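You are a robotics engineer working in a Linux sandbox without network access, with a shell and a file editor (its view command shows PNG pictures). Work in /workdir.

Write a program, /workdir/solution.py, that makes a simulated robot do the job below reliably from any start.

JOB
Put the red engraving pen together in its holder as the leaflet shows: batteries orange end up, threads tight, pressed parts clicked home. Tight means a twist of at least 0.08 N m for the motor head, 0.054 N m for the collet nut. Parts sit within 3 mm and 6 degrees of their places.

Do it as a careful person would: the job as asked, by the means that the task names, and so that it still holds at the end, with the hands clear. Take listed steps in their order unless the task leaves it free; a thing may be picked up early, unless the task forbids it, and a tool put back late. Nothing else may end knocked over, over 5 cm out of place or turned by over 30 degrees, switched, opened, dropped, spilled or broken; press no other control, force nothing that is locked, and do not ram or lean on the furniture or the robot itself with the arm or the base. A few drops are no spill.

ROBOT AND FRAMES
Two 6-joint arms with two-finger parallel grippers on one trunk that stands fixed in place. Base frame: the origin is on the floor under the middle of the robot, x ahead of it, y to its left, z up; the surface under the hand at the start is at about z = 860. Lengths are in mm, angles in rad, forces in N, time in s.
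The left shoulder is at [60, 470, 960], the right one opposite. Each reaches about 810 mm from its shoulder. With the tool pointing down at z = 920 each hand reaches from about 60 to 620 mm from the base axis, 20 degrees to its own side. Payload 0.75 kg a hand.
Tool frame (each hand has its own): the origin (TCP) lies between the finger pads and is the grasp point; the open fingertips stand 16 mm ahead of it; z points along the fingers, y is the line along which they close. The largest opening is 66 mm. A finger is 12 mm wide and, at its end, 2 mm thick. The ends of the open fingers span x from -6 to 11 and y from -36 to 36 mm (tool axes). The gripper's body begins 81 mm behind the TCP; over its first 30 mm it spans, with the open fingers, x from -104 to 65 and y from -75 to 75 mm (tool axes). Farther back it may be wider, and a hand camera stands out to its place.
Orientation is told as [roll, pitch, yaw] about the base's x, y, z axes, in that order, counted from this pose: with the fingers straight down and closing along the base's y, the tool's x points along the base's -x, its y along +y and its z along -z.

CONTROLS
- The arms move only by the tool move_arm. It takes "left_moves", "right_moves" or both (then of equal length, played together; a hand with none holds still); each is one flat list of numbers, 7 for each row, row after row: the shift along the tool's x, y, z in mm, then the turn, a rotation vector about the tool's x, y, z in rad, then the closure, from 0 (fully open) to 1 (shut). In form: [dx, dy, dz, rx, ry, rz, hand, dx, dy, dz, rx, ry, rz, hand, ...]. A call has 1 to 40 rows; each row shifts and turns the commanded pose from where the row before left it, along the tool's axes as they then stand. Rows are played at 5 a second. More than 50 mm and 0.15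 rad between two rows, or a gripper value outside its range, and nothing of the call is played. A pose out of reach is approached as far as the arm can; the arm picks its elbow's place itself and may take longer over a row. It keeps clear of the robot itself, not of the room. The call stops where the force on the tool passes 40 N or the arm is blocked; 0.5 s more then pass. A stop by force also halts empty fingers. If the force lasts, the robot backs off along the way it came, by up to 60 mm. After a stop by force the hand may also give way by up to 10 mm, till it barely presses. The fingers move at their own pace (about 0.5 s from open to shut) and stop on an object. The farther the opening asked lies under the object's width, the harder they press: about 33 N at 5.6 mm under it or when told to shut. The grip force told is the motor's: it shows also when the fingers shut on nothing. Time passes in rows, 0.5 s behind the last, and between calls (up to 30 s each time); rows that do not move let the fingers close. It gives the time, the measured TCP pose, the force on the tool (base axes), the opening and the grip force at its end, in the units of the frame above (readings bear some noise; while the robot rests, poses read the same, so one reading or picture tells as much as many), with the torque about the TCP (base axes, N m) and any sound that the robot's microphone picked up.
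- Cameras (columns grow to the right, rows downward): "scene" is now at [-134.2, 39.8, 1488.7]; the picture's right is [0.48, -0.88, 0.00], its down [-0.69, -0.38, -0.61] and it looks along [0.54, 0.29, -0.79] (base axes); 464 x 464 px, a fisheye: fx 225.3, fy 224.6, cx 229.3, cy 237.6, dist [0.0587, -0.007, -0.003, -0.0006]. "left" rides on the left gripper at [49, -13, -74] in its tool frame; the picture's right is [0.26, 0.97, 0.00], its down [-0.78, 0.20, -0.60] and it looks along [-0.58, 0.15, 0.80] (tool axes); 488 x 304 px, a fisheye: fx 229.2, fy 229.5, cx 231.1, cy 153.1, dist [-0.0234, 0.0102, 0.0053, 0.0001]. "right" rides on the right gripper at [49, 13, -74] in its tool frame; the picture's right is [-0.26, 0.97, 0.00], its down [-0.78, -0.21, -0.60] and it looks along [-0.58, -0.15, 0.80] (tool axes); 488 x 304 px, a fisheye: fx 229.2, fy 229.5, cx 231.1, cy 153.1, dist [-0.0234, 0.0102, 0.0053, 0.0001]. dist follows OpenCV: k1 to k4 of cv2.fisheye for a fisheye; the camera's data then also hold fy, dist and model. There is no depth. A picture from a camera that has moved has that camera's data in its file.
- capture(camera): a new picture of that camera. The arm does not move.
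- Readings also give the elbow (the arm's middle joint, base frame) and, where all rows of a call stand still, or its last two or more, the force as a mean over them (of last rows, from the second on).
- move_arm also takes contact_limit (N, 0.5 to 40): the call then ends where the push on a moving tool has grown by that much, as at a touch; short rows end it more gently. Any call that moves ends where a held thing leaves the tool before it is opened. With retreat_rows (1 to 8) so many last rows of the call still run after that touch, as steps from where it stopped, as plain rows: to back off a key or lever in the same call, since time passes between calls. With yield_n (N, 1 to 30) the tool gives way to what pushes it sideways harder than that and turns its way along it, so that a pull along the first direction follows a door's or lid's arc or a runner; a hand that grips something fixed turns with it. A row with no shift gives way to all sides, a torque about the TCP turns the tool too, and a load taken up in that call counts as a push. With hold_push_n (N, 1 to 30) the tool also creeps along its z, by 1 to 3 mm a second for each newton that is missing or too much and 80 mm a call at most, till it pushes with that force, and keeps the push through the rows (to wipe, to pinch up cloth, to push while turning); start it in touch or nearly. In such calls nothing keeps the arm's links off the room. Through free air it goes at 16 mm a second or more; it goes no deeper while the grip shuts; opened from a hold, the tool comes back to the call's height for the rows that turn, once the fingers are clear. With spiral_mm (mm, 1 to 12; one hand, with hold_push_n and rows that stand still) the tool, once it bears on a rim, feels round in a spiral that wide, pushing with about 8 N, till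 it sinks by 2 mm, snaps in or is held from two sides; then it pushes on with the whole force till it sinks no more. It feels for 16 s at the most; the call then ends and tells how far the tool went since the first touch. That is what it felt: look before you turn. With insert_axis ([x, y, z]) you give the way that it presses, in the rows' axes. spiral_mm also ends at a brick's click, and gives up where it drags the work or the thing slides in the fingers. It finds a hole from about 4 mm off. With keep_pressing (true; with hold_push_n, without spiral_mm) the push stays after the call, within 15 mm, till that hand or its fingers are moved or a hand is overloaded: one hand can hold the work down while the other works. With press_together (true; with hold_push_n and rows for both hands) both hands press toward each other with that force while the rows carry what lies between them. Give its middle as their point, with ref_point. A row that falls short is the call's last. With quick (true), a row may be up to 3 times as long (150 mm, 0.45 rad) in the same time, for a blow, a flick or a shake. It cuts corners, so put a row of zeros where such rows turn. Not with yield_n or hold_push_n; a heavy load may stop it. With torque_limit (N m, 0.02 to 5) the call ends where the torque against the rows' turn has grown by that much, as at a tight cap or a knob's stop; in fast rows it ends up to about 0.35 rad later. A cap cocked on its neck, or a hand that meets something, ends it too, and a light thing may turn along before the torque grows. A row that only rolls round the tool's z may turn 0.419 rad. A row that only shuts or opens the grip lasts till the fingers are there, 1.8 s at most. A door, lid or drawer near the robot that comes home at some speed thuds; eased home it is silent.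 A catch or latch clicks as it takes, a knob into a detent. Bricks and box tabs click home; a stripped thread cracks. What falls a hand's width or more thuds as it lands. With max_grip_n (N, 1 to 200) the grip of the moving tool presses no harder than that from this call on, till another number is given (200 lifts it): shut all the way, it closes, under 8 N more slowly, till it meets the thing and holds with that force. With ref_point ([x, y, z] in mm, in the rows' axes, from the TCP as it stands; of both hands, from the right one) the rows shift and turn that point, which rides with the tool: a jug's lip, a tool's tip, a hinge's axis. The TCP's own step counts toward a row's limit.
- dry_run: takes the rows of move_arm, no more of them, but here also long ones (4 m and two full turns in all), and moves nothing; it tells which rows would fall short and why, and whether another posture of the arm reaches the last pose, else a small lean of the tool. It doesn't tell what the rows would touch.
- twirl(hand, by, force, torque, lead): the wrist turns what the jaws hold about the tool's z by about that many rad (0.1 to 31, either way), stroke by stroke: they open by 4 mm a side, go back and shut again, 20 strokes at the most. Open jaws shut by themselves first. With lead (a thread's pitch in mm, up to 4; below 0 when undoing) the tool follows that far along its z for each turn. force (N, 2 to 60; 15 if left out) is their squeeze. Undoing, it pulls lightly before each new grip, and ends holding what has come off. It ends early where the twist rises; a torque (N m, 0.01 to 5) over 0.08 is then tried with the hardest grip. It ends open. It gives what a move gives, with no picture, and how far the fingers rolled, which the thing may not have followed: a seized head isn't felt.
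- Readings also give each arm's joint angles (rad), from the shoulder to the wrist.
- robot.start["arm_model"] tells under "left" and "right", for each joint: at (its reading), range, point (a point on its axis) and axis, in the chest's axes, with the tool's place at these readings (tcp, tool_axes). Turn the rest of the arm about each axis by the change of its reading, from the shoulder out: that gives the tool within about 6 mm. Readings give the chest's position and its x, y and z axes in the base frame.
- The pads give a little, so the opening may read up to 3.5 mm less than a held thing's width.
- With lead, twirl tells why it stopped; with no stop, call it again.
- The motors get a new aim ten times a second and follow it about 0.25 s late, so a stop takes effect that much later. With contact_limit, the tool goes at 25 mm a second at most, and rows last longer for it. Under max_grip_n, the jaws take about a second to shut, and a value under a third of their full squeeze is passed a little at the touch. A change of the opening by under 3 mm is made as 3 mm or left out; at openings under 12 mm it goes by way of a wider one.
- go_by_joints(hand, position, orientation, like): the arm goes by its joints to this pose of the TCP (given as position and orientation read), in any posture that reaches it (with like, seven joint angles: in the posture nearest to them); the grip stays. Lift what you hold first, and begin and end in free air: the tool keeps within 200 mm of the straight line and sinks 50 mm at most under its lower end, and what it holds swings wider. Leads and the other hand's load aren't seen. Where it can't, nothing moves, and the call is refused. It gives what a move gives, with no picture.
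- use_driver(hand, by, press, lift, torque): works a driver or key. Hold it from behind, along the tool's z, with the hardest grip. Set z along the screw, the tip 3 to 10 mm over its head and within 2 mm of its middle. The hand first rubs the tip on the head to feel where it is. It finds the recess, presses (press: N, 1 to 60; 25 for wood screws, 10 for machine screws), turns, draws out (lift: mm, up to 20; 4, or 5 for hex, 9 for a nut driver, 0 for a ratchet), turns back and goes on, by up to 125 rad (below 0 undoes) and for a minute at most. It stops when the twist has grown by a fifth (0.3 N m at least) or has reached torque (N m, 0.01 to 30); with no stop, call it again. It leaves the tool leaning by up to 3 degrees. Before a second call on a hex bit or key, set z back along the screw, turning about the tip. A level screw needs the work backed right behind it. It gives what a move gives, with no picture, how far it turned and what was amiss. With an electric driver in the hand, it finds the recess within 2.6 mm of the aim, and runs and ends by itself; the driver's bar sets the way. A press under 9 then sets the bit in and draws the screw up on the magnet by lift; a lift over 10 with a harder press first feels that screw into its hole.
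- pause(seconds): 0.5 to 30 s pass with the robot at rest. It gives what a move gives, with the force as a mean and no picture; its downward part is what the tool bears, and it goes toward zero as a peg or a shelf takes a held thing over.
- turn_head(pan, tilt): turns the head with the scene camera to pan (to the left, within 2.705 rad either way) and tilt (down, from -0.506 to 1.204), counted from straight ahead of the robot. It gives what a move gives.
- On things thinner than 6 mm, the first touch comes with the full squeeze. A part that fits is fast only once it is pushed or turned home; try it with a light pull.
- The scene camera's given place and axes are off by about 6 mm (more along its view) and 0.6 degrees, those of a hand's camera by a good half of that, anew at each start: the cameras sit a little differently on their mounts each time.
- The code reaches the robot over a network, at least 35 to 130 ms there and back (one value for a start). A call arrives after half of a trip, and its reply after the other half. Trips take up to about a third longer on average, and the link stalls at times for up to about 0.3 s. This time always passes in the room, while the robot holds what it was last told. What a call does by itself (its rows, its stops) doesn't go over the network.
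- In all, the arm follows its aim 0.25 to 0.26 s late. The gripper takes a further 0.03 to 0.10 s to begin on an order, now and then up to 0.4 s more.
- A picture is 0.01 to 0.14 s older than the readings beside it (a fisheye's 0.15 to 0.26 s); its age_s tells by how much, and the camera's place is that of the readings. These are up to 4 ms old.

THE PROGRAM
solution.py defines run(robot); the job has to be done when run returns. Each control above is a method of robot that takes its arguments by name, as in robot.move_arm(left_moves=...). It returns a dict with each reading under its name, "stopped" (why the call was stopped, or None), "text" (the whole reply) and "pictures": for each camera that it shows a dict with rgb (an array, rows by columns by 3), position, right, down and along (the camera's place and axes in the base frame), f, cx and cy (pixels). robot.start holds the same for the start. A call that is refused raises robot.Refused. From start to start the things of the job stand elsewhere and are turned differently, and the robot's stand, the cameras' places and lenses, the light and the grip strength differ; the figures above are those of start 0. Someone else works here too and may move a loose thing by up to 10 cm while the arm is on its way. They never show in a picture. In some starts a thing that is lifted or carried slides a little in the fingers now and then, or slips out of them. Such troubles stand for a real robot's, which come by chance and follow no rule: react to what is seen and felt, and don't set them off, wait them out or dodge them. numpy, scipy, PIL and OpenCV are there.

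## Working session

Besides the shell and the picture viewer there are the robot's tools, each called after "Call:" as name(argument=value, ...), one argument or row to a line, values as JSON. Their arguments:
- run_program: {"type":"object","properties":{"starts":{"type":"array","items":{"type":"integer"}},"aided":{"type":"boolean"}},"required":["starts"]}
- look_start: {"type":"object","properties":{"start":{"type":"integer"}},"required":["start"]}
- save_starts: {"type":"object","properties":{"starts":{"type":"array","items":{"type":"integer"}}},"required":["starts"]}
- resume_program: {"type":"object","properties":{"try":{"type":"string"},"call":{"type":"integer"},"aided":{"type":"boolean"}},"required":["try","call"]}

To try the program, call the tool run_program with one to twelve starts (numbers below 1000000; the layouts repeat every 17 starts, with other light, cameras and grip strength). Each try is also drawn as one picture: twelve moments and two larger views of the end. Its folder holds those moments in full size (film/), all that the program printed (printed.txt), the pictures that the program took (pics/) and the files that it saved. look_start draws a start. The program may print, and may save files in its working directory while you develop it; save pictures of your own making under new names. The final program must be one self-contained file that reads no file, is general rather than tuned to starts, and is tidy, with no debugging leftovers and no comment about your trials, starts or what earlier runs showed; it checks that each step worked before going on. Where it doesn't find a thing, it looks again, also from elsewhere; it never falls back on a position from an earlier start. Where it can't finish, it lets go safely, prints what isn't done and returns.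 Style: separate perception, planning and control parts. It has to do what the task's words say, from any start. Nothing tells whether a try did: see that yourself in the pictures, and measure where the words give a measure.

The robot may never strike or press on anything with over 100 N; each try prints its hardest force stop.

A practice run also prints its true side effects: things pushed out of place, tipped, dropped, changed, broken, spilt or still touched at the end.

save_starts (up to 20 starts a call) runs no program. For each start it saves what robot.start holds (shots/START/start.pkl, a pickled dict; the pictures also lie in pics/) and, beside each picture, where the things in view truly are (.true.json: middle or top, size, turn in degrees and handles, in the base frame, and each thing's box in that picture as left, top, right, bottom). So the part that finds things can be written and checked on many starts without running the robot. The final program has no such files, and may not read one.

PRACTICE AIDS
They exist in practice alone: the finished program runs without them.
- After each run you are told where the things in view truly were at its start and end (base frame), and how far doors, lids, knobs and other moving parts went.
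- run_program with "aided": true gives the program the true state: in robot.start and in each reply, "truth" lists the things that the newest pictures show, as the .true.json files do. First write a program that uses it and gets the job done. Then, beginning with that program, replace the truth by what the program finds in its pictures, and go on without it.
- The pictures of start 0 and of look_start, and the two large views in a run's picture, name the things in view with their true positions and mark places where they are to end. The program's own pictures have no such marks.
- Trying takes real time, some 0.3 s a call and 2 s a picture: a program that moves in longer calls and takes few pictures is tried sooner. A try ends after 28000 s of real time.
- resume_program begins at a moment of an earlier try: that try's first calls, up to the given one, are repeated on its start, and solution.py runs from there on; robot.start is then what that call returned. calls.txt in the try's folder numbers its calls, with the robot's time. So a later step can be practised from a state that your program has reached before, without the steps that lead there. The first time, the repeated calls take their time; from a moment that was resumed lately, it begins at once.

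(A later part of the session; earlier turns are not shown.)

```bash
cd /workdir && ls && wc -l dev/*.py && cat mk
```

```text
__pycache__
dev
mk
old
pics
pr
ps
pt
runs
shots
solution.py
start0
tmp
tools
   185 dev/a_geom.py
   295 dev/b_model.py
   564 dev/c_see.py
   310 dev/d_plan.py
     1 dev/dev.py
   205 dev/e_ctrl.py
   240 dev/f_job.py
   286 dev/g_run.py
     5 dev/x31.py
     9 dev/x32.py
     9 dev/x33.py
     5 dev/x34.py
    13 dev/x35.py
   113 dev/z_dev.py
  2240 total
#!/bin/sh
# mk [experiment] : build solution.py ("mk dev" = final program + logging)
cd /workdir/dev
if [ -n "$1" ]; then cat a_geom.py b_model.py c_see.py d_plan.py e_ctrl.py f_job.py g_run.py z_dev.py $1.py > ../solution.py
else cat a_geom.py b_model.py c_see.py d_plan.py e_ctrl.py f_job.py g_run.py > ../solution.py; fi
python -m py_compile ../solution.py
```

```bash
cd /workdir && cat dev/f_job.py
```

```text
# ======================================================================================================
# The job
# ======================================================================================================

class Workplace:
    """What is known of the things on the table, and the moves and pictures that keep it up to date.

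    `bodies` are the things whose places are known.  Of these, `missed` ones did not show where they should
    and may have been moved; `faint` ones were missed before, but were there all the same.
    """
    SEEN, LOCKED = .22, .33
    STRETCHES = [(x, y, 15) for x, y in ((0, 0), (0, -150), (0, 150), (-90, -80), (-90, 80), (110, -80), (110, 80))]

    def __init__(self, robot):
        self.rig = Rig(robot)
        self.arms = self.rig.arms
        self.board = Body('board', BOARD)
        self.holder = Body('holder', HOLDER, pose(HOLDER_AT), self.board)
        self.leaflet, self.backdrop = Body('leaflet', LEAFLET), Body('things behind the board', BACKDROP)
        self.things = {'holder': self.holder, **{name: Part(name) for name in Part.KINDS}}
        self.bodies, self.missed, self.faint = [self.board, self.holder], set(), set()
        for name in Part.KINDS:
            part = self.things[name]
            if part.home:
                part.place, part.carrier = pose(part.home), self.board
                self.bodies.append(part)
        self.eyes = Eyes(self.bodies, [self.leaflet])
        self.finder, self.planner = Finder(self.eyes, self.board), Planner(self.bodies, [self.leaflet, self.backdrop])

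    def move(self, arm, goal):
        for q in self.planner.route(arm, goal):
            arm.swing_to(q)

    def park(self, arm):
        goal = self.planner.parking(arm)
        if np.abs(goal - arm.q).max() > .1:
            self.move(arm, goal)

    def travel(self, arm, goal, later=()):
        """Takes the arm to a posture.  The other arm makes way for that, and for the later postures."""
        if min(self.planner.gap_to_partner(arm, q, FULL_WIDTH) for q in (goal, *later)) < 20:
            self.park(arm.partner)
        try:
            route = self.planner.route(arm, goal)
        except Trouble:
            self.park(arm.partner)
            route = self.planner.route(arm, goal)
        for q in route:
            arm.swing_to(q)

    def find_furniture(self, data):
        """Finds the board and the leaflet with the head's camera, which looks about until both show well."""
        searches = {self.board: lambda picture: find_board(picture, self.board, self.holder) / .3,
                    self.leaflet: lambda picture: find_leaflet(picture, self.leaflet) / .27}
        best = {body: (0., body.place) for body in searches}
        for gaze in (None, (0, .9), (-.5, .8), (.5, .8), (0, .6), (-.25, 1.1)):
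            if gaze:
                self.rig.call('turn_head', pan=gaze[0], tilt=gaze[1])
                data = self.rig.call('capture', camera='scene')['pictures']['scene']
            picture = Picture(data, camera_pose(data), np.eye(4), spread(.01, .001))
            for body, search in searches.items():
                if best[body][0] < 1:
                    best[body] = max(best[body], (search(picture), body.place), key=lambda found: found[0])
                body.place = best[body][1]
            if min(score for score, _ in best.values()) >= 1:
                break
        if best[self.board][0] < .6:
            raise Trouble('the parts board is not to be seen')
        self.backdrop.place = pose(self.board.place[:3, 3])

    def glance(self, arm, target, turn, tilt, distance, unlike=()):
        """Looks at the target from about there.  Returns a list with the picture if its place is known."""
        try:
            self.travel(arm, self.planner.viewpoint(arm, target, turn, tilt, distance, unlike=unlike))
        except Trouble:
            return []
        [picture] = self.rig.pictures([arm])
        if arm.mount is arm.given_mount:
            mount, found = locate_camera_on_hand(picture)
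            if found < .7:
                return []
            arm.mount = picture.mount = mount
        prior, known = picture.base, np.trace(picture.doubt[:3, :3]) < 4 ** 2
        score, cov = self.eyes.aim_camera(picture)
        for widen in (.5, 1.5):
            if score < .5 and not known:
                score, cov = self.eyes.aim_camera(picture, widen)
        if score > self.LOCKED:
            arm.learn(cov)
        elif known:
            self.eyes.move_camera(picture, prior)
        else:
            return []
        self.finder.balance(picture)
        self.note_absences(picture)
        return [picture]

    def calibrate(self, arm):
        """Learns how the arm's readings are off from three views of the board."""
        pictures = []
        for view in ((0, 15, 260), (-35, 35, 220), (35, 25, 220), (0, 35, 300), (-20, 5, 220), (20, 45, 190)):
            pictures += self.glance(arm, self.holder.point(20), *view)
            if len(pictures) == 3:
                return pictures
        raise Trouble(f'the {arm.side} hand\'s camera cannot make out the board')

    def survey(self):
        """Finds everything, and calibrates both arms on the way."""
        self.find_furniture(self.rig.robot.start['pictures']['scene'])
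        pictures = []
        for arm in self.arms:
            self.park(arm.partner)
            pictures += self.calibrate(arm)
            for view in ((0, 5, 240), (-35, 30, 210)):
                pictures += self.glance(arm, apply(self.board.pose, (0, -160, 15)), *view)
            Eyes(self.bodies + [self.leaflet]).refine(pictures, self.leaflet, spread((8, 8, .01), (.01, .01, 2)))
        for name, part in self.things.items():
            if part not in self.bodies:
                with contextlib.suppress(Lost):
                    self.search(part, pictures)

    def close_views(self, target):
        """Two pictures of the target, from close by and from different sides."""
        (near, far), pictures = sorted(self.arms, key=lambda arm: norm(target - arm.linkage.shoulder)), []
        for arm, turn in ((near, -40), (near, 40), (far, 0), (near, 0)):
            if len(pictures) < 2:
                pictures += self.glance(arm, target, turn, 15, 165, pictures)
        return pictures

    def overviews(self, part):
        """New pictures of one stretch of the table after the other, first where the part was last thought to be."""
        for target in sorted(apply(self.board.pose, self.STRETCHES), key=lambda target: norm(target - part.middle)):
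            yield [picture for arm in self.arms for view in ((0, 5, 260), (-35 * arm.linkage.mirror, 25, 220))
                   for picture in self.glance(arm, target, *view)]

    def search(self, part, *taken):
        """Finds a part that may be anywhere on or about the board, and makes sure of it from close by.

        It may be moved meanwhile, so each set of pictures counts by itself; sets already `taken` come first.
        """
        spots, finds = level_grid(self.board.point(0), 180, 280, 2.5), [(.1, None)]
        self.forget(part)
        for pictures in itertools.chain(taken, self.overviews(part)):
            if self.finder.find(pictures, part, spots) > .1:
                spots = spots[norm((spots - part.middle)[:, :2]) > 15]
                self.bodies.append(part)
                finds.append((self.inspect(part), part.place))
            self.forget(part)
            if finds[-1][0] > .35 * part.plainness:
                break
        place = max(finds, key=lambda find: find[0])[1]
        if place is None:
            raise Lost(f'the {part.name} is not to be found')
        part.place = place
        self.bodies.append(part)

    def inspect(self, part):
        """Finds a part's pose from close by.  Returns how well it shows."""
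        pictures = self.close_views(part.middle)
        merit = self.finder.find(pictures, part, level_grid(part.middle, 12, 12, 1.5))
        if part.clear and merit > .1:
            for arm in self.arms:
                lengthwise = wrap(2 * (heading(part.pose[:3, 2]) - heading(part.middle - arm.linkage.shoulder))) / 2
                pictures += self.glance(arm, part.middle, lengthwise / DEG, 20, 150, pictures)
            self.finder.orient(pictures, part)
        return merit

    def forget(self, part):
        """Takes a part out of the scene, since its place is not known."""
        if part in self.bodies:
            self.bodies.remove(part)
        part.put(part.pose, None)
        part.shapes = part.whole
        self.missed.discard(part)

    def note_absences(self, picture):
        """Notes the loose things that the picture should show well, but doesn't."""
        for thing in self.bodies[1:] if self.eyes.score([picture]) > self.LOCKED else [self.holder]:
            if thing.carrier in (None, self.board) and thing not in self.faint and norm(thing.point(0) - picture.eye) < 300:
                if self.eyes.outline(picture, [thing]).trust.sum() > 15 and self.eyes.score([picture], [thing]) < .15 * thing.plainness:
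                    self.missed.add(thing)

    def take_stock(self):
        """Looks again for the things that were missed, and finds those that have been moved."""
        for thing in [body for body in self.bodies if body in self.missed]:
            pictures = self.close_views(thing.point(10))
            if self.eyes.score(pictures, [thing]) > self.SEEN * thing.plainness:
                self.faint.add(thing)
            elif thing is self.holder:
                self.finder.find_holder(pictures, thing)
            else:
                with contextlib.suppress(Lost):
                    self.search(thing)
        self.missed.clear()

    def doubt(self, body):
        """The covariance of a body's pose between two looks, and the pose about which it holds."""
        if body is self.holder:
            return spread((.6, .6, .03), (.03, .03, .8)), body.place
        if body.carrier in self.arms:
            slide = .3 if body.clear else .7
            return spread_about(inverse(body.place) @ pose(GRIP_POINT), (slide, .3, slide), (.7, 4.3 * slide, .7)), body.place
        if body.carrier is self.holder:
            square = np.round(heading(body.place[:, 0]) / (np.pi / 2)) * np.pi / 2
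            return spread_about(pose(UP * 15), (.15, .15, .1), (.8, .8, 2.5)), pose(UP * STEPS[0].seat, rot_z(square))
        if isinstance(body.carrier, Part):
            return spread((.2, .2, 2), (.5, .5, .1)), body.place
        return spread_about(pose(UP * body.length / 2, body.pose[:3, :3].T), (1, 1, .3), (.7, .7, 3)), body.place

    def look(self, arms, part, base=None, widely=True, wrenched=False):
        """Fits the part, and what bears the base, to new pictures from these hands.  Returns how well the part shows.

        `widely` lets it search farther for a part that shows badly; `wrenched` tells that the holder may have turned.
        """
        pictures = self.rig.pictures(arms)
        loose = {picture: (picture.doubt, picture.base) for picture in pictures}
        for picture in pictures:
            self.eyes.aim_camera(picture)
        if part.carrier in self.arms and len(arms) > 1:
            self.eyes.follow_slide(pictures, part)
        bearers = [body for body in (self.holder, self.things['barrel']) if base and base.rides_on(body)]
        loose.update({body: self.doubt(body) for body in bearers + [part]})
        if wrenched:
            loose[self.holder] = spread((1.2, 1.2, .03), (.03, .03, 5)), self.holder.place
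        for body in bearers + [part]:
            self.eyes.search(pictures, body, loose[body][0])
        covs = self.eyes.fit(pictures, loose)
        score = self.eyes.score(pictures, [part])
        if widely and score < .35:
            place = part.place
            self.eyes.refine(pictures, part, loose[part][0] * 16)
            if self.eyes.score(pictures, [part]) < score + .08:
                part.place = place
        for picture in pictures if self.eyes.score(pictures) > self.SEEN else ():
            picture.arm.learn(covs[picture])
        for picture in pictures:
            self.note_absences(picture)
        return self.eyes.score(pictures, [part])
```

```bash
cd /workdir && cat dev/g_run.py
```

```text
class Job:
    """The leaflet's steps: each part is taken, put on its base, made fast and checked."""
    ATTEMPTS = 10
    THREAD = 3 * 2 * np.pi
    FIRM_SQUEEZE = 30.
    OFFSETS = ((0, 0), (0, 0), (0, 0), (2, 0), (-2, 0), (0, 2), (0, -2), (3, 3), (-3, -3))

    def __init__(self, robot):
        self.place = Workplace(robot)
        self.arms, self.planner = self.place.arms, self.place.planner
        self.shunned, self.turned, self.planned = [], 0., None

    @property
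    def clicked(self):
        return 'snap' in self.place.rig.heard

    def shows(self, arms, part, base):
        return self.place.look(arms, part, base) > self.place.SEEN * part.plainness

    def do(self, step):
        part, base = self.place.things[step.part], self.place.things[step.base]
        self.shunned, self.turned, self.place.rig.heard, trouble = [], 0., '', None
        for _ in range(self.ATTEMPTS):
            try:
                if trouble:
                    self.recover(part, step, base, isinstance(trouble, BadGrip))
                self.place.take_stock()
                if part not in self.place.bodies:
                    self.place.search(part)
                if part.carrier not in (base, *self.arms):
                    self.take(part, step, base)
                if part.carrier is not base:
                    self.put_on(part.carrier, part, step, base)
                if step.fastening == 'thread':
                    self.screw(part, step, base)
                if step.fastening == 'snap' and not self.clicked:
                    self.push_again(part, step, base)
                return self.check(part, step, base)
            except Trouble as caught:
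                trouble = caught
                if isinstance(trouble, Lost):
                    break
        raise trouble

    def approach(self, arm, part, grip, opening, base=None):
        """Brings the open fingers down around the part.  `grip` is the tool's pose in the part's frame."""
        def over(height):
            return shifted(part.pose @ grip, UP * height)

        highest = max(body.top for body in self.place.bodies[2:] if body is part or (base and body.rides_on(base)))
        clear = highest - apply(over(0), GRIP_POINT)[2] + 10
        postures = self.planner.fine_postures(arm, [over(0), over(clear + 22)])
        if not postures:
            raise Trouble(f'the {arm.side} hand cannot get at the {part.name}')
        self.place.travel(arm, postures[1], postures[:1])
        arm.set_width(opening)
        arm.glide(over(clear))
        if not self.shows([arm], part, base):
            if not base:
                self.place.forget(part)
            raise Trouble(f'the {part.name} is not where it was')
        if self.place.missed:
            raise Trouble('something seems to have been moved')
        for _ in range(3):
            arm.glide(over(4))
            arm.align(over(4), GRIP_POINT, .8, np.clip(opening / 2 - part.radius - 2, 2, 5))
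            left = arm.sink(over(0))
            if abs(left) < 2.5:
                break
        if abs(left) > 3:
            raise Trouble(f'the fingers do not get around the {part.name}')

    def take(self, part, step, base):
        for goal in (base, None):
            with contextlib.suppress(Trouble):
                arm, frame, grip = self.planner.grasp(self.arms, part, step, goal, self.shunned)
                break
        else:
            self.place.forget(part)
            raise Trouble(f'no hand can take the {part.name}')
        part.place = part.place @ frame
        self.shunned.append((arm, (part.pose @ grip)[:3, :3]))
        self.approach(arm, part, grip, step.opening)
        arm.set_width(0, step.squeeze)
        part.put(part.pose, arm)
        self.feel(arm, part, step)
        self.place.look([arm], part)
        arm.rise(50)
        self.feel(arm, part, step)

    @staticmethod
    def holds(arm, step):
        return .5 * step.width < arm.width < step.width + 4

    def feel(self, arm, part, step):
        """Makes sure that the fingers hold the part, and notes how far they squash it."""
        if not self.holds(arm, step):
            raise Trouble(f'the {part.name} is not in the fingers')
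        if part.name == 'sleeve':
            part.squash(arm.pose[:3, 1], arm.width + .6)

    def watch(self, arm, part, step, base):
        """Sees with both cameras where the held part and its base are."""
        self.feel(arm, part, step)
        if self.place.look(self.arms, part, base) < self.place.SEEN * part.plainness * .7:
            raise BadGrip(f'the {part.name} does not show in the fingers')
        slip = twist_between(self.planned, part.place)
        if abs(slip[:3] @ part.place[:3, 2]) > 5 or norm(slip[3:]) > 10 * DEG:
            raise Trouble(f'the {part.name} has shifted in the fingers')

    def put_on(self, arm, part, step, base):
        """Brings the held part to its base, feels it in and pushes it home."""
        turn, (low, high) = self.planner.seating(arm, part, step, base)
        self.planned = part.place

        def at(height):
            return base.pose @ pose(UP * height, rot_z(turn)) @ inverse(part.place)

        self.place.travel(arm, high, [low])
        target = base.point(step.mouths[0] - 15)
        self.place.move(arm.partner, self.planner.viewpoint(arm.partner, target, 0, 50, 165, [low, high]))
        self.watch(arm, part, step, base)
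        for mouth, depth in zip(step.mouths, [*np.add(step.mouths[1:], 10), step.rest - 1]):
            roomy = part.clear and mouth == step.top
            if not any(self.enter(arm, part, step, base, at, mouth, depth, offset) for offset in self.OFFSETS[:2 if roomy else None]):
                if roomy:
                    part.place = part.reversed(part.place)
                raise BadGrip(f'the {part.name} does not go on')
        if step.fastening == 'snap':
            self.snap(arm, at(step.seat))
        self.release(arm, part, step, base)

    def enter(self, arm, part, step, base, at, mouth, depth, offset):
        """Tries once to get the part through a narrow place and on down to the depth.  Returns whether it got there."""
        arm.glide(at(mouth + 8))
        self.watch(arm, part, step, base)
        goal = shifted(at(mouth + 3), np.r_[offset, 0] * step.play)
        arm.align(goal, part.place[:3, 3], step.play, 5 if mouth == step.top else 2.5)
        if arm.sink(shifted(goal, -8 * UP), part.place[:3, 3]) > 1:
            self.watch(arm, part, step, base)
        if (inverse(base.pose) @ part.pose)[2, 3] < mouth - 1:
            left = arm.sink(at(depth), part.place[:3, 3], 5, min(9, 2 * step.squeeze) if depth < step.rest else 3)
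            return self.clicked or left < {'drop': 8, 'snap': 5}.get(step.fastening, 3)
        return False

    def snap(self, arm, home):
        """Presses harder and harder, until the held part clicks."""
        for push in (6, 12, 17, 22, 28):
            if not self.clicked:
                arm.press(home, push)

    def push_again(self, part, step, base):
        """Takes a new grip on a part that sits on its base, and presses it."""
        arm, R, _ = self.planner.strokes(self.arms, part, step)
        self.place.park(arm.partner)
        self.approach(arm, part, inverse(part.pose) @ hand_at(part.point(step.grip), R), step.opening, base)
        arm.set_width(0)
        self.snap(arm, shifted(arm.pose, (step.seat - step.rest) * UP))
        self.release(arm, part, step, base)

    def release(self, arm, part, step, base):
        """Lets go of the part, which is then the base's, and draws the hand out."""
        arm.relax()
        arm.set_width(step.opening)
        part.put(part.pose, base)
        part.shapes = part.whole
        self.withdraw(arm)

    def withdraw(self, arm):
        """Lifts the hand above the things that stand under it, and opens it if it is empty."""
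        tip = apply(arm.pose, GRIP_POINT)
        load = [body for body in self.place.bodies if body.carrier is arm]
        lowest = min([tip[2]] + [apply(body.pose, body.skin)[:, 2].min() for body in load])
        tops = [body.top for body in self.place.bodies[2:] if body not in load and norm((body.middle - tip)[:2]) < 45]
        height = max(tops + [TABLE_Z + 40]) + 22 - lowest
        if height > 3:
            arm.rise(height)
        if not load:
            arm.set_width(FULL_WIDTH)

    def screw(self, part, step, base):
        """Turns the part down with a light grip until the fingers slip on it, and then tightens it with a firm one."""
        arm, R, sweep = self.planner.strokes(self.arms, part, step)
        self.place.park(arm.partner)
        part.place = pose(UP * part.place[2, 3])
        self.approach(arm, part, inverse(part.pose) @ hand_around(part.point(step.grip), R), step.opening, base)
        arm.bias[2] = 0
        fall, heights = (step.rest - step.seat) * sweep / self.THREAD, []
        for _ in range(int(2 * self.THREAD / sweep)):
            self.stroke(arm, part, step, R, sweep, step.twirl)
            self.turned += .85 * sweep / self.THREAD
            heights.append(part.place[2, 3])
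            stalled = len(heights) > 3 and heights[-4] - heights[-1] < 1.2 * fall
            if stalled and self.turned > 1 and heights[-1] < step.seat + self.turned / 2:
                break
        else:
            raise Trouble(f'the {part.name} does not screw down')
        for tug in step.tugs:
            if self.stroke(arm, part, step, R, tug * DEG, self.FIRM_SQUEEZE):
                break
        self.withdraw(arm)

    def stroke(self, arm, part, step, R, sweep, squeeze):
        """Grips, turns clockwise with a little push, lets go, swings back and looks.

        Returns whether the heavy holder has turned along, which takes about twice the twist that is asked for.
        """
        centre, holder = part.point(step.grip), self.place.holder
        T, before = hand_around(centre, R), holder.place
        arm.set_width(0, squeeze)
        miss = arm.orbit(shifted(T, -.8 * UP), centre, 0, -sweep)
        arm.set_width(step.opening)
        if norm(miss) > 6:
            raise Trouble(f'the hand strays as it turns the {part.name}')
        arm.bias[:3] += (miss * [1, 1, 0] + arm.orbit(T, centre, -sweep, 0)) / 4
        self.place.look([arm], part, part.carrier, wrenched=True)
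        part.place = pose(UP * part.place[2, 3])
        return twist_between(before, holder.place)[5] < -2 * DEG

    def check(self, part, step, base):
        """Makes sure that the part sits where the leaflet has it."""
        if step.fastening == 'drop':
            part.place = pose(UP * step.rest)
            if self.place.look(self.arms, part, base, widely=False) < .42:
                return self.place.forget(part)
            part.put(part.pose, None)
            raise Trouble(f'the {part.name} sticks in the {base.name}')
        place = part.place = pose(UP * step.seat, rot_z(heading(part.place[:, 0])))
        shows, height = self.shows(self.arms, part, base), part.place[2, 3]
        if not self.clicked and (not shows or height > step.rest + 2.5):
            part.put(part.pose, None)
            raise Trouble(f'the {part.name} does not sit in its place')
        if step.fastening == 'snap' and not self.clicked and height > step.seat + .6:
            raise Trouble(f'the {part.name} does not click home')
        part.place = part.place if part.square else place

    def recover(self, part, step, base, let_go):
        """Gets the hands clear after trouble.  With `let_go`, a part that is still held is put down."""
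        arm = part.carrier
        if arm in self.arms:
            *aside, height = apply(inverse(base.pose), part.point(0))
            held, entered = self.holds(arm, step), norm(np.array(aside)) < 4 and height < step.top - 1
            if entered and (height < step.rest + 4 or not held):
                self.release(arm, part, step, base)
                part.place = pose(UP * step.rest, rot_z(heading(part.place[:, 0])))
                if step.fastening != 'drop' and not self.shows(self.arms, part, base):
                    self.place.forget(part)
            elif not held:
                self.place.forget(part)
        for arm in self.arms:
            if arm.closure == 1 and part.carrier is not arm:
                arm.relax()
                arm.set_width(step.opening)
            self.withdraw(arm)
        if let_go and part.carrier in self.arms:
            self.put_down(part.carrier, part, step)

    def put_down(self, arm, part, step):
        T = self.planner.resting_place(arm, part, self.place.board) @ inverse(part.place)
        low, high = self.planner.shaft(arm, T, 50)[1]
        self.place.travel(arm, high, [low])
        self.place.look([arm], part)
        arm.glide(shifted(T, 15 * UP))
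        arm.sink(shifted(T, -4 * UP), force=0)
        self.release(arm, part, step, self.place.board)

    def stand_back(self, steps_left):
        """Puts down what is still held, and takes both hands away from the work."""
        for step in steps_left[:1]:
            with contextlib.suppress(Trouble):
                self.recover(self.place.things[step.part], step, self.place.things[step.base], True)
        for arm in self.arms:
            with contextlib.suppress(Trouble):
                self.place.park(arm)


def run(robot):
    job, left = Job(robot), list(STEPS)
    try:
        job.place.survey()
        while left:
            job.do(left[0])
            left.pop(0)
    except Trouble as trouble:
        print(f'Not done, since {trouble}:', ', '.join(step.part for step in left))
    job.stand_back(left)
```

```bash
cd /workdir && sed -n 1,330p dev/c_see.py
```

```text
# ======================================================================================================
# Perception
# ======================================================================================================

def camera_pose(data):
    axes = np.array([data['right'], data['down'], data['along']]).T
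    return pose(data['position'], Rotation.from_matrix(axes).as_matrix())


def spread(shift, turn):
    """Covariance of a twist from standard deviations in mm and degrees."""
    return np.diag(np.r_[np.ones(3) * shift, np.ones(3) * turn * DEG] ** 2)


def spread_about(frame, shift, turn):
    """The same for a twist along the axes of a frame and about its origin, as seen by what the frame lies in."""
    M = lever(-frame[:3, 3]) @ both(frame[:3, :3])
    return M @ spread(shift, turn) @ M.T


class Picture:
    """A fisheye picture.  The camera sits at `mount` on `base`, which is known within `doubt`.

    `arm` is the arm that bears the camera, and `blockers` are the other hand's solids with their poses.
    """
    RIM = 246

    def __init__(self, data, base, mount, doubt, arm=None, blockers=()):
        self.focal, self.centre = np.array([data['f'], data['fy']]), np.array([data['cx'], data['cy']])
        self.dist = np.array(data['dist'])
        self.rgb = np.asarray(data['rgb'])
        self.image = cv2.GaussianBlur(self.rgb.astype('f4'), (0, 0), .7)
        self.base, self.mount, self.doubt, self.arm = base, mount, doubt, arm
        self.width, self.blockers = arm.width if arm else None, blockers
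        self.tensors, self.wood = {}, None

    @property
    def camera(self):
        return self.base @ self.mount

    @property
    def eye(self):
        return self.camera[:3, 3]

    def stretch(self, angle):
        return 1 + np.polyval(np.r_[self.dist[::-1], 0], angle * angle)

    def project(self, points):
        p = apply(inverse(self.camera), points)
        off_axis = norm(p[..., :2]) + 1e-9
        angle = np.arctan2(off_axis, p[..., 2]).clip(0, 1.6)
        return self.centre + self.focal * p[..., :2] * (angle * self.stretch(angle) / off_axis)[..., None]

    def ray(self, pixels):
        p = (pixels - self.centre) / self.focal
        angle = radius = norm(p)
        for _ in range(8):
            angle = radius / self.stretch(angle)
        return np.concatenate([unit(p) * np.sin(angle)[..., None], np.cos(angle)[..., None]], -1) @ self.camera[:3, :3].T

    def inside(self, pixels):
        return ((pixels > 3).all(-1) & (pixels < np.array(self.rgb.shape[1::-1]) - 4).all(-1)
                & (norm(pixels - self.centre) < self.RIM))

    def sees(self, points, bodies, hands=True):
        """Which points are in the picture, and hidden neither by the bodies nor by the hands."""
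        solids = [(shape, body.pose, -.3) for body in bodies for shape in body.shapes]
        if hands and self.arm:
            solids += [(shape, T, .6) for shape, T in self.arm.gripper.solids(self.base, self.width, False)]
            solids += [(shape, T, 1.5) for shape, T in self.blockers]
        seen = self.inside(self.project(points))
        for shape, T, grow in solids:
            back = inverse(T)
            seen[seen] = ~shape.hides(apply(back, points[seen]), apply(back, self.eye), grow)
        return seen

    def trace(self, points, tangents):
        """Pixels of points on edges, the edges' normals there, and which of them are of use."""
        pixels = self.project(points)
        along = self.project(points + .1 * tangents) - pixels
        usable = self.inside(pixels) & (norm(along) * norm(points - self.eye) > .025 * self.focal[0])
        return pixels, unit(along)[..., ::-1] * [1, -1], usable

    def sample(self, pixels, image=None):
        image = self.image if image is None else image
        flat = pixels.reshape(-1, 2).astype('f4')
        grid = np.pad(flat, ((0, 1000 - len(flat) % 1000), (0, 0))).reshape(-1, 1000, 2)
        values = cv2.remap(image, grid, None, cv2.INTER_LINEAR, borderMode=cv2.BORDER_REPLICATE)
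        return values.reshape(-1, *image.shape[2:])[:len(flat)].reshape(*pixels.shape[:-1], *image.shape[2:])

    def paleness(self, pixels):
        """1 where the picture is white or light grey, -1 where it is coloured, 0 where it is dark."""
        colours = self.sample(pixels)
        low, high = colours.min(-1), colours.max(-1)
        return (high > .5 * np.quantile(self.image, .9)) * ((low > .65 * high) * 1. - (low < .5 * high))

    def has_shade(self, points, shade):
        """Whether the points look more like that shade than like the board or the table."""
        seen, distances = np.log(self.sample(self.project(points)) + 10), []
        for green, red, blue in (shade, WOOD, YELLOW):
            off = seen - (np.log(self.wood + 10) + green + (red, 0, blue)).clip(None, np.log(255 + 10))
            distances.append(norm((off - off[..., 1:2] * (1, 0, 1)) / (.1, .25, .15)))
        return distances[0] < np.min(distances[1:], 0).clip(None, 3)

    def tensor(self, blur):
        """The direction of the edge at each pixel, near full strength for all but faint edges."""
        if blur not in self.tensors:
            gx, gy = cv2.Sobel(self.image, cv2.CV_32F, 1, 0) / 8, cv2.Sobel(self.image, cv2.CV_32F, 0, 1) / 8
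            tensor = np.dstack([(gx * gx).sum(2), (gx * gy).sum(2), (gy * gy).sum(2)])
            tensor /= (np.sqrt(tensor[..., 0] + tensor[..., 2]) + 4)[..., None] ** 2
            self.tensors[blur] = cv2.GaussianBlur(tensor, (0, 0), blur)
        return self.tensors[blur]

    def agreement(self, pixels, normals, blur):
        """Near 1 where the picture has an edge with that normal, near 0 or below elsewhere."""
        a, b = normals[..., 0], normals[..., 1]
        weights = np.stack([a * a - b * b / 2, 3 * a * b, b * b - a * a / 2], -1)
        return (self.sample(pixels, self.tensor(blur)) * weights).sum(-1)

    def find_edges(self, pixels, normals, reach):
        """How far along each normal the likeliest edge lies, and its contrast."""
        steps = np.arange(-reach - 1.5, reach + 1.6, .5)
        lines = pixels[:, None] + steps[:, None] * normals[:, None]
        sideways = (normals[:, ::-1] * [1, -1])[:, None]
        profile = sum(self.sample(lines + k * sideways) for k in (-1, 0, 1)) / 3
        slope = norm(profile[:, 2:] - profile[:, :-2])
        before, here, after = slope[:, :-2], slope[:, 1:-1], slope[:, 2:]
        merit = ((here >= before) & (here > after)) * np.sqrt(here) * np.exp(-(steps[2:-2] / reach) ** 2)
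        best = np.arange(len(pixels)), merit.argmax(1)
        fine = .25 * (before - after)[best] / (before - 2 * here + after)[best].clip(None, -1e-6)
        found = merit[best] > 0
        return np.where(found, steps[2:-2][best[1]] + fine, 0), here[best] * found

    def sensitivity(self, points, pixels, normals):
        """How many pixels each point moves along its normal for a mm along each axis."""
        return np.stack([((self.project(points + 1e-3 * e) - pixels) * normals).sum(1) for e in np.eye(3)], 1) * 1e3


class Calibration:
    """A Kalman filter for how a hand's true pose differs from what its motors tell.

    The state holds the joints' offsets, the sag of three joints, a twist of the arm's foot about the
    middle of the work, and a small twist of the hand that takes up what is left and wanders as it moves.
    """
    PRIOR = np.r_[[.04] * 6, [.012] * 3, 13, 10, 3, .004, .004, .03, 1.5, 1.5, 1.5, .005, .005, .005]
    WANDER = spread(.9, .25)
    PIVOT = np.array([400., 0., TABLE_Z])

    def __init__(self, linkage):
        self.linkage, self.state, self.last_seen = linkage, np.zeros(len(self.PRIOR)), None
        self.cov = np.diag(self.PRIOR ** 2)

    def loads(self, q):
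        T, points, axes = self.linkage.chain(q)
        return np.diag(-np.cross(axes, T[:3, 3] - 100 * T[:3, 2] - points)[:, 2] / 300)[:, [1, 2, 4]]

    def offsets(self, q):
        return self.state[:6] + self.loads(q) @ self.state[6:9]

    def frames(self):
        return nudged(np.eye(4), self.state[9:15], self.PIVOT), nudged(np.eye(4), self.state[15:])

    def true(self, q, read=None):
        """The true pose at motor angles q.  `read` is the pose that the motors tell, if finer than q."""
        foot, hand = self.frames()
        finer = np.eye(4) if read is None else inverse(self.linkage.forward(q)) @ read
        return foot @ self.linkage.forward(q + self.offsets(q)) @ finer @ hand

    def joints(self, q):
        """Where the joints truly are."""
        return apply(self.frames()[0], self.linkage.chain(q + self.offsets(q))[1])

    def motors(self, T, near=np.zeros(6)):
        """The motor angles that truly give the pose, or None."""
        foot, hand = self.frames()
        q = self.linkage.solve(inverse(foot) @ T @ inverse(hand), near)
        return None if q is None else q - self.offsets(q)

    def jacobian(self, q):
        T, joints = self.true(q), self.linkage.jacobian(q + self.offsets(q))
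        return np.hstack([joints, joints @ self.loads(q), lever(T[:3, 3] - self.PIVOT), both(T[:3, :3])])

    def doubt(self, q):
        """The covariance of the true pose, for a picture taken now."""
        moved = 1. if self.last_seen is None else min(1., .05 + 8 * np.abs(q - self.last_seen).max())
        self.cov[15:, 15:] += self.WANDER * moved
        self.last_seen = q
        J = self.jacobian(q)
        return J @ self.cov @ J.T

    def learn(self, q, correction, left):
        """Takes in that a picture moved the pose at q by this twist and left this covariance."""
        J = self.jacobian(q)
        before = J @ self.cov @ J.T
        gain = self.cov @ J.T @ np.linalg.inv(before)
        self.state = self.state + gain @ correction
        self.cov = self.cov - gain @ (before - left) @ gain.T


class Outline:
    """The edge points of some bodies that a picture should show, with the solid bodies and the hands in the way."""

    def __init__(self, picture, bodies, solids, hands=True):
        eye, rows = picture.eye, []
        for body in bodies:
            T = body.pose
            rows += [(apply(T, points), tangents @ T[:3, :3].T, np.full(len(points), trust), np.full(len(points), body))
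                     for shape in body.shapes for points, tangents, trust in shape.edges(apply(inverse(T), eye))]
        points, tangents, trust, owner = (np.concatenate(column) for column in zip(*rows))
        pixels, normals, seen = picture.trace(points, tangents)
        seen &= picture.sees(points, solids, hands)
        crowding = (norm(picture.project(points + 2.5 * tangents) - pixels) / 3).clip(0, 1)
        self.points, self.tangents, self.trust, self.owner, self.pixels, self.normals = (
            column[seen] for column in (points, tangents, trust * crowding, owner, pixels, normals))

    def thin(self, most):
        every = len(self.points) // most + 1
        vars(self).update({name: column[::every] for name, column in vars(self).items()})

    def matches(self, picture, moves, blur):
        """How well the points lie on the picture's edges after each of these moves."""
        turns = moves[:, :3, :3].transpose(0, 2, 1)
        pixels, normals, usable = picture.trace(self.points @ turns + moves[:, None, :3, 3], self.tangents @ turns)
        return (picture.agreement(pixels, normals, blur) * usable) @ self.trust


def robust_weights(offsets, contrast, reach):
    return (contrast > 2) * (contrast / 10).clip(0, 1) / (1 + (offsets / (.3 * reach)) ** 2) / .6 ** 2


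class Eyes:
    """Fits the models of the things to pictures.  `screens` only hide what lies behind them."""
    NEAR, FAR = (3, 2, 1.5, 1.5), (7, 5, 4, 3, 2, 1.5, 1.5)
    DRAWS = np.random.default_rng(0).normal(size=(600, 6)) * np.linspace(0, 2, 600)[:, None]

    def __init__(self, bodies, screens=()):
        self.bodies, self.screens = bodies, screens

    def others(self, *left_out):
        return [body for body in (*self.bodies, *self.screens) if body not in left_out]

    def outline(self, picture, wanted=None):
        return Outline(picture, wanted or self.bodies, self.others())

    def score(self, pictures, wanted=None):
        """How well the pictures show these bodies, or all, where they are thought to be: from about 0 to 0.7."""
        total, weight = 0., 1.
        for picture in pictures:
            seen = self.outline(picture, wanted)
            offsets, contrast = picture.find_edges(seen.pixels, seen.normals, 2)
            match = picture.agreement(seen.pixels, seen.normals, .5) * np.exp(-offsets ** 2) * (contrast > 2)
            total, weight = total + match @ seen.trust, weight + seen.trust.sum()
        return total / weight

    def fit(self, pictures, loose, reaches=NEAR):
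        """Moves the loose cameras and bodies until the models' edges lie on those of the pictures.

        `loose` gives for each picture or body a covariance, a body's in its own frame, and the pose about
        which that holds.  Returns the covariance of each after the fit.
        """
        size = 6 * len(loose)
        for reach in reaches:
            H, b = np.zeros((size, size)), np.zeros(size)
            frames = [mover.base if isinstance(mover, Picture) else mover.pose for mover in loose]
            for picture in pictures:
                seen = self.outline(picture)
                offsets, contrast = picture.find_edges(seen.pixels, seen.normals, reach)
                pull = picture.sensitivity(seen.points, seen.pixels, seen.normals)
                J = np.hstack([np.hstack([pull, np.cross(seen.points - T[:3, 3], pull)])
                               * (self.carried(seen.owner, mover) - (mover is picture))[:, None]
                               for mover, T in zip(loose, frames)])
                weighted = J.T * seen.trust * robust_weights(offsets, contrast, reach)
                H, b = H + weighted @ J, b + weighted @ offsets
            for k, (T, (mover, (cov, home))) in enumerate(zip(frames, loose.items())):
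                if isinstance(mover, Body):
                    home = T @ inverse(mover.place) @ home
                    cov = both(home[:3, :3]) @ cov @ both(home[:3, :3]).T
                block, information = slice(6 * k, 6 * k + 6), np.linalg.inv(cov)
                H[block, block] += information
                b[block] += information @ twist_between(T, home)
            for mover, T, step in zip(loose, frames, np.linalg.solve(H, b).reshape(-1, 6)):
                if isinstance(mover, Body):
                    mover.place = mover.place @ inverse(T) @ nudged(T, step)
                else:
                    self.move_camera(mover, nudged(T, step))
        cov = np.linalg.inv(H)
        return {mover: cov[6 * k:6 * k + 6, 6 * k:6 * k + 6] for k, mover in enumerate(loose)}

    def refine(self, pictures, body, cov):
        """Searches for the body within the covariance and fits it, with the cameras where they are."""
        loose = {body: (cov, body.place)}
        self.search(pictures, body, cov, 2.)
        self.fit(pictures, loose, (4, *self.NEAR))

    def carried(self, owners, mover):
        """1 for each edge point that moves with this body, or with the hand of this picture."""
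        carrier = mover.arm if isinstance(mover, Picture) else mover
        riders = {body for body in self.bodies if carrier is not None and body.rides_on(carrier)}
        return np.array([owner in riders for owner in owners], float)

    @staticmethod
    def move_camera(picture, base):
        picture.base = base
        if picture.arm and picture.arm.latest is picture:
            picture.arm.pose = base

    def aim_camera(self, picture, widen=1.):
        """Finds the camera's pose within its doubt, from the things that it doesn't carry.  Returns score and covariance."""
        prior, eye = picture.base, picture.eye
        seen = self.outline(picture, [body for body in self.bodies if not body.rides_on(picture.arm)])
        if len(seen.points) < 30:
            return 0., picture.doubt
        seen.thin(160)
        middle = np.average(seen.points, 0, seen.trust)
        moves = np.array([prior @ inverse(nudged(prior, twist))
                          for twist in self.DRAWS @ np.linalg.cholesky(picture.doubt).T * widen])
        strays, pixel = np.array([apply(move, middle) for move in moves]) - eye, picture.project(middle)
        span = np.clip(2.5 * (picture.project(eye + strays) - pixel).std(0).max(), 6, 80)

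        def pinned(at, chosen):
            """The chosen moves of the scene, turned about the eye so that its middle shows at that pixel."""
            ray = picture.ray(at)
            return np.array([nudged(move, np.r_[0, 0, 0, swing(stray, ray)], eye)
                             for move, stray in zip(moves[chosen], strays[chosen])])

        blur, peaks = max(2., span // 20), []
        shifts = level_grid((0, 0, 0), span, span, blur)[:, :2]
        for move in pinned(pixel, slice(0, 450, int(700 / span))):
            pixels, normals, _ = picture.trace(apply(move, seen.points), seen.tangents @ move[:3, :3].T)
            scores = picture.agreement(pixels + shifts[:, None], normals, blur) @ seen.trust
```

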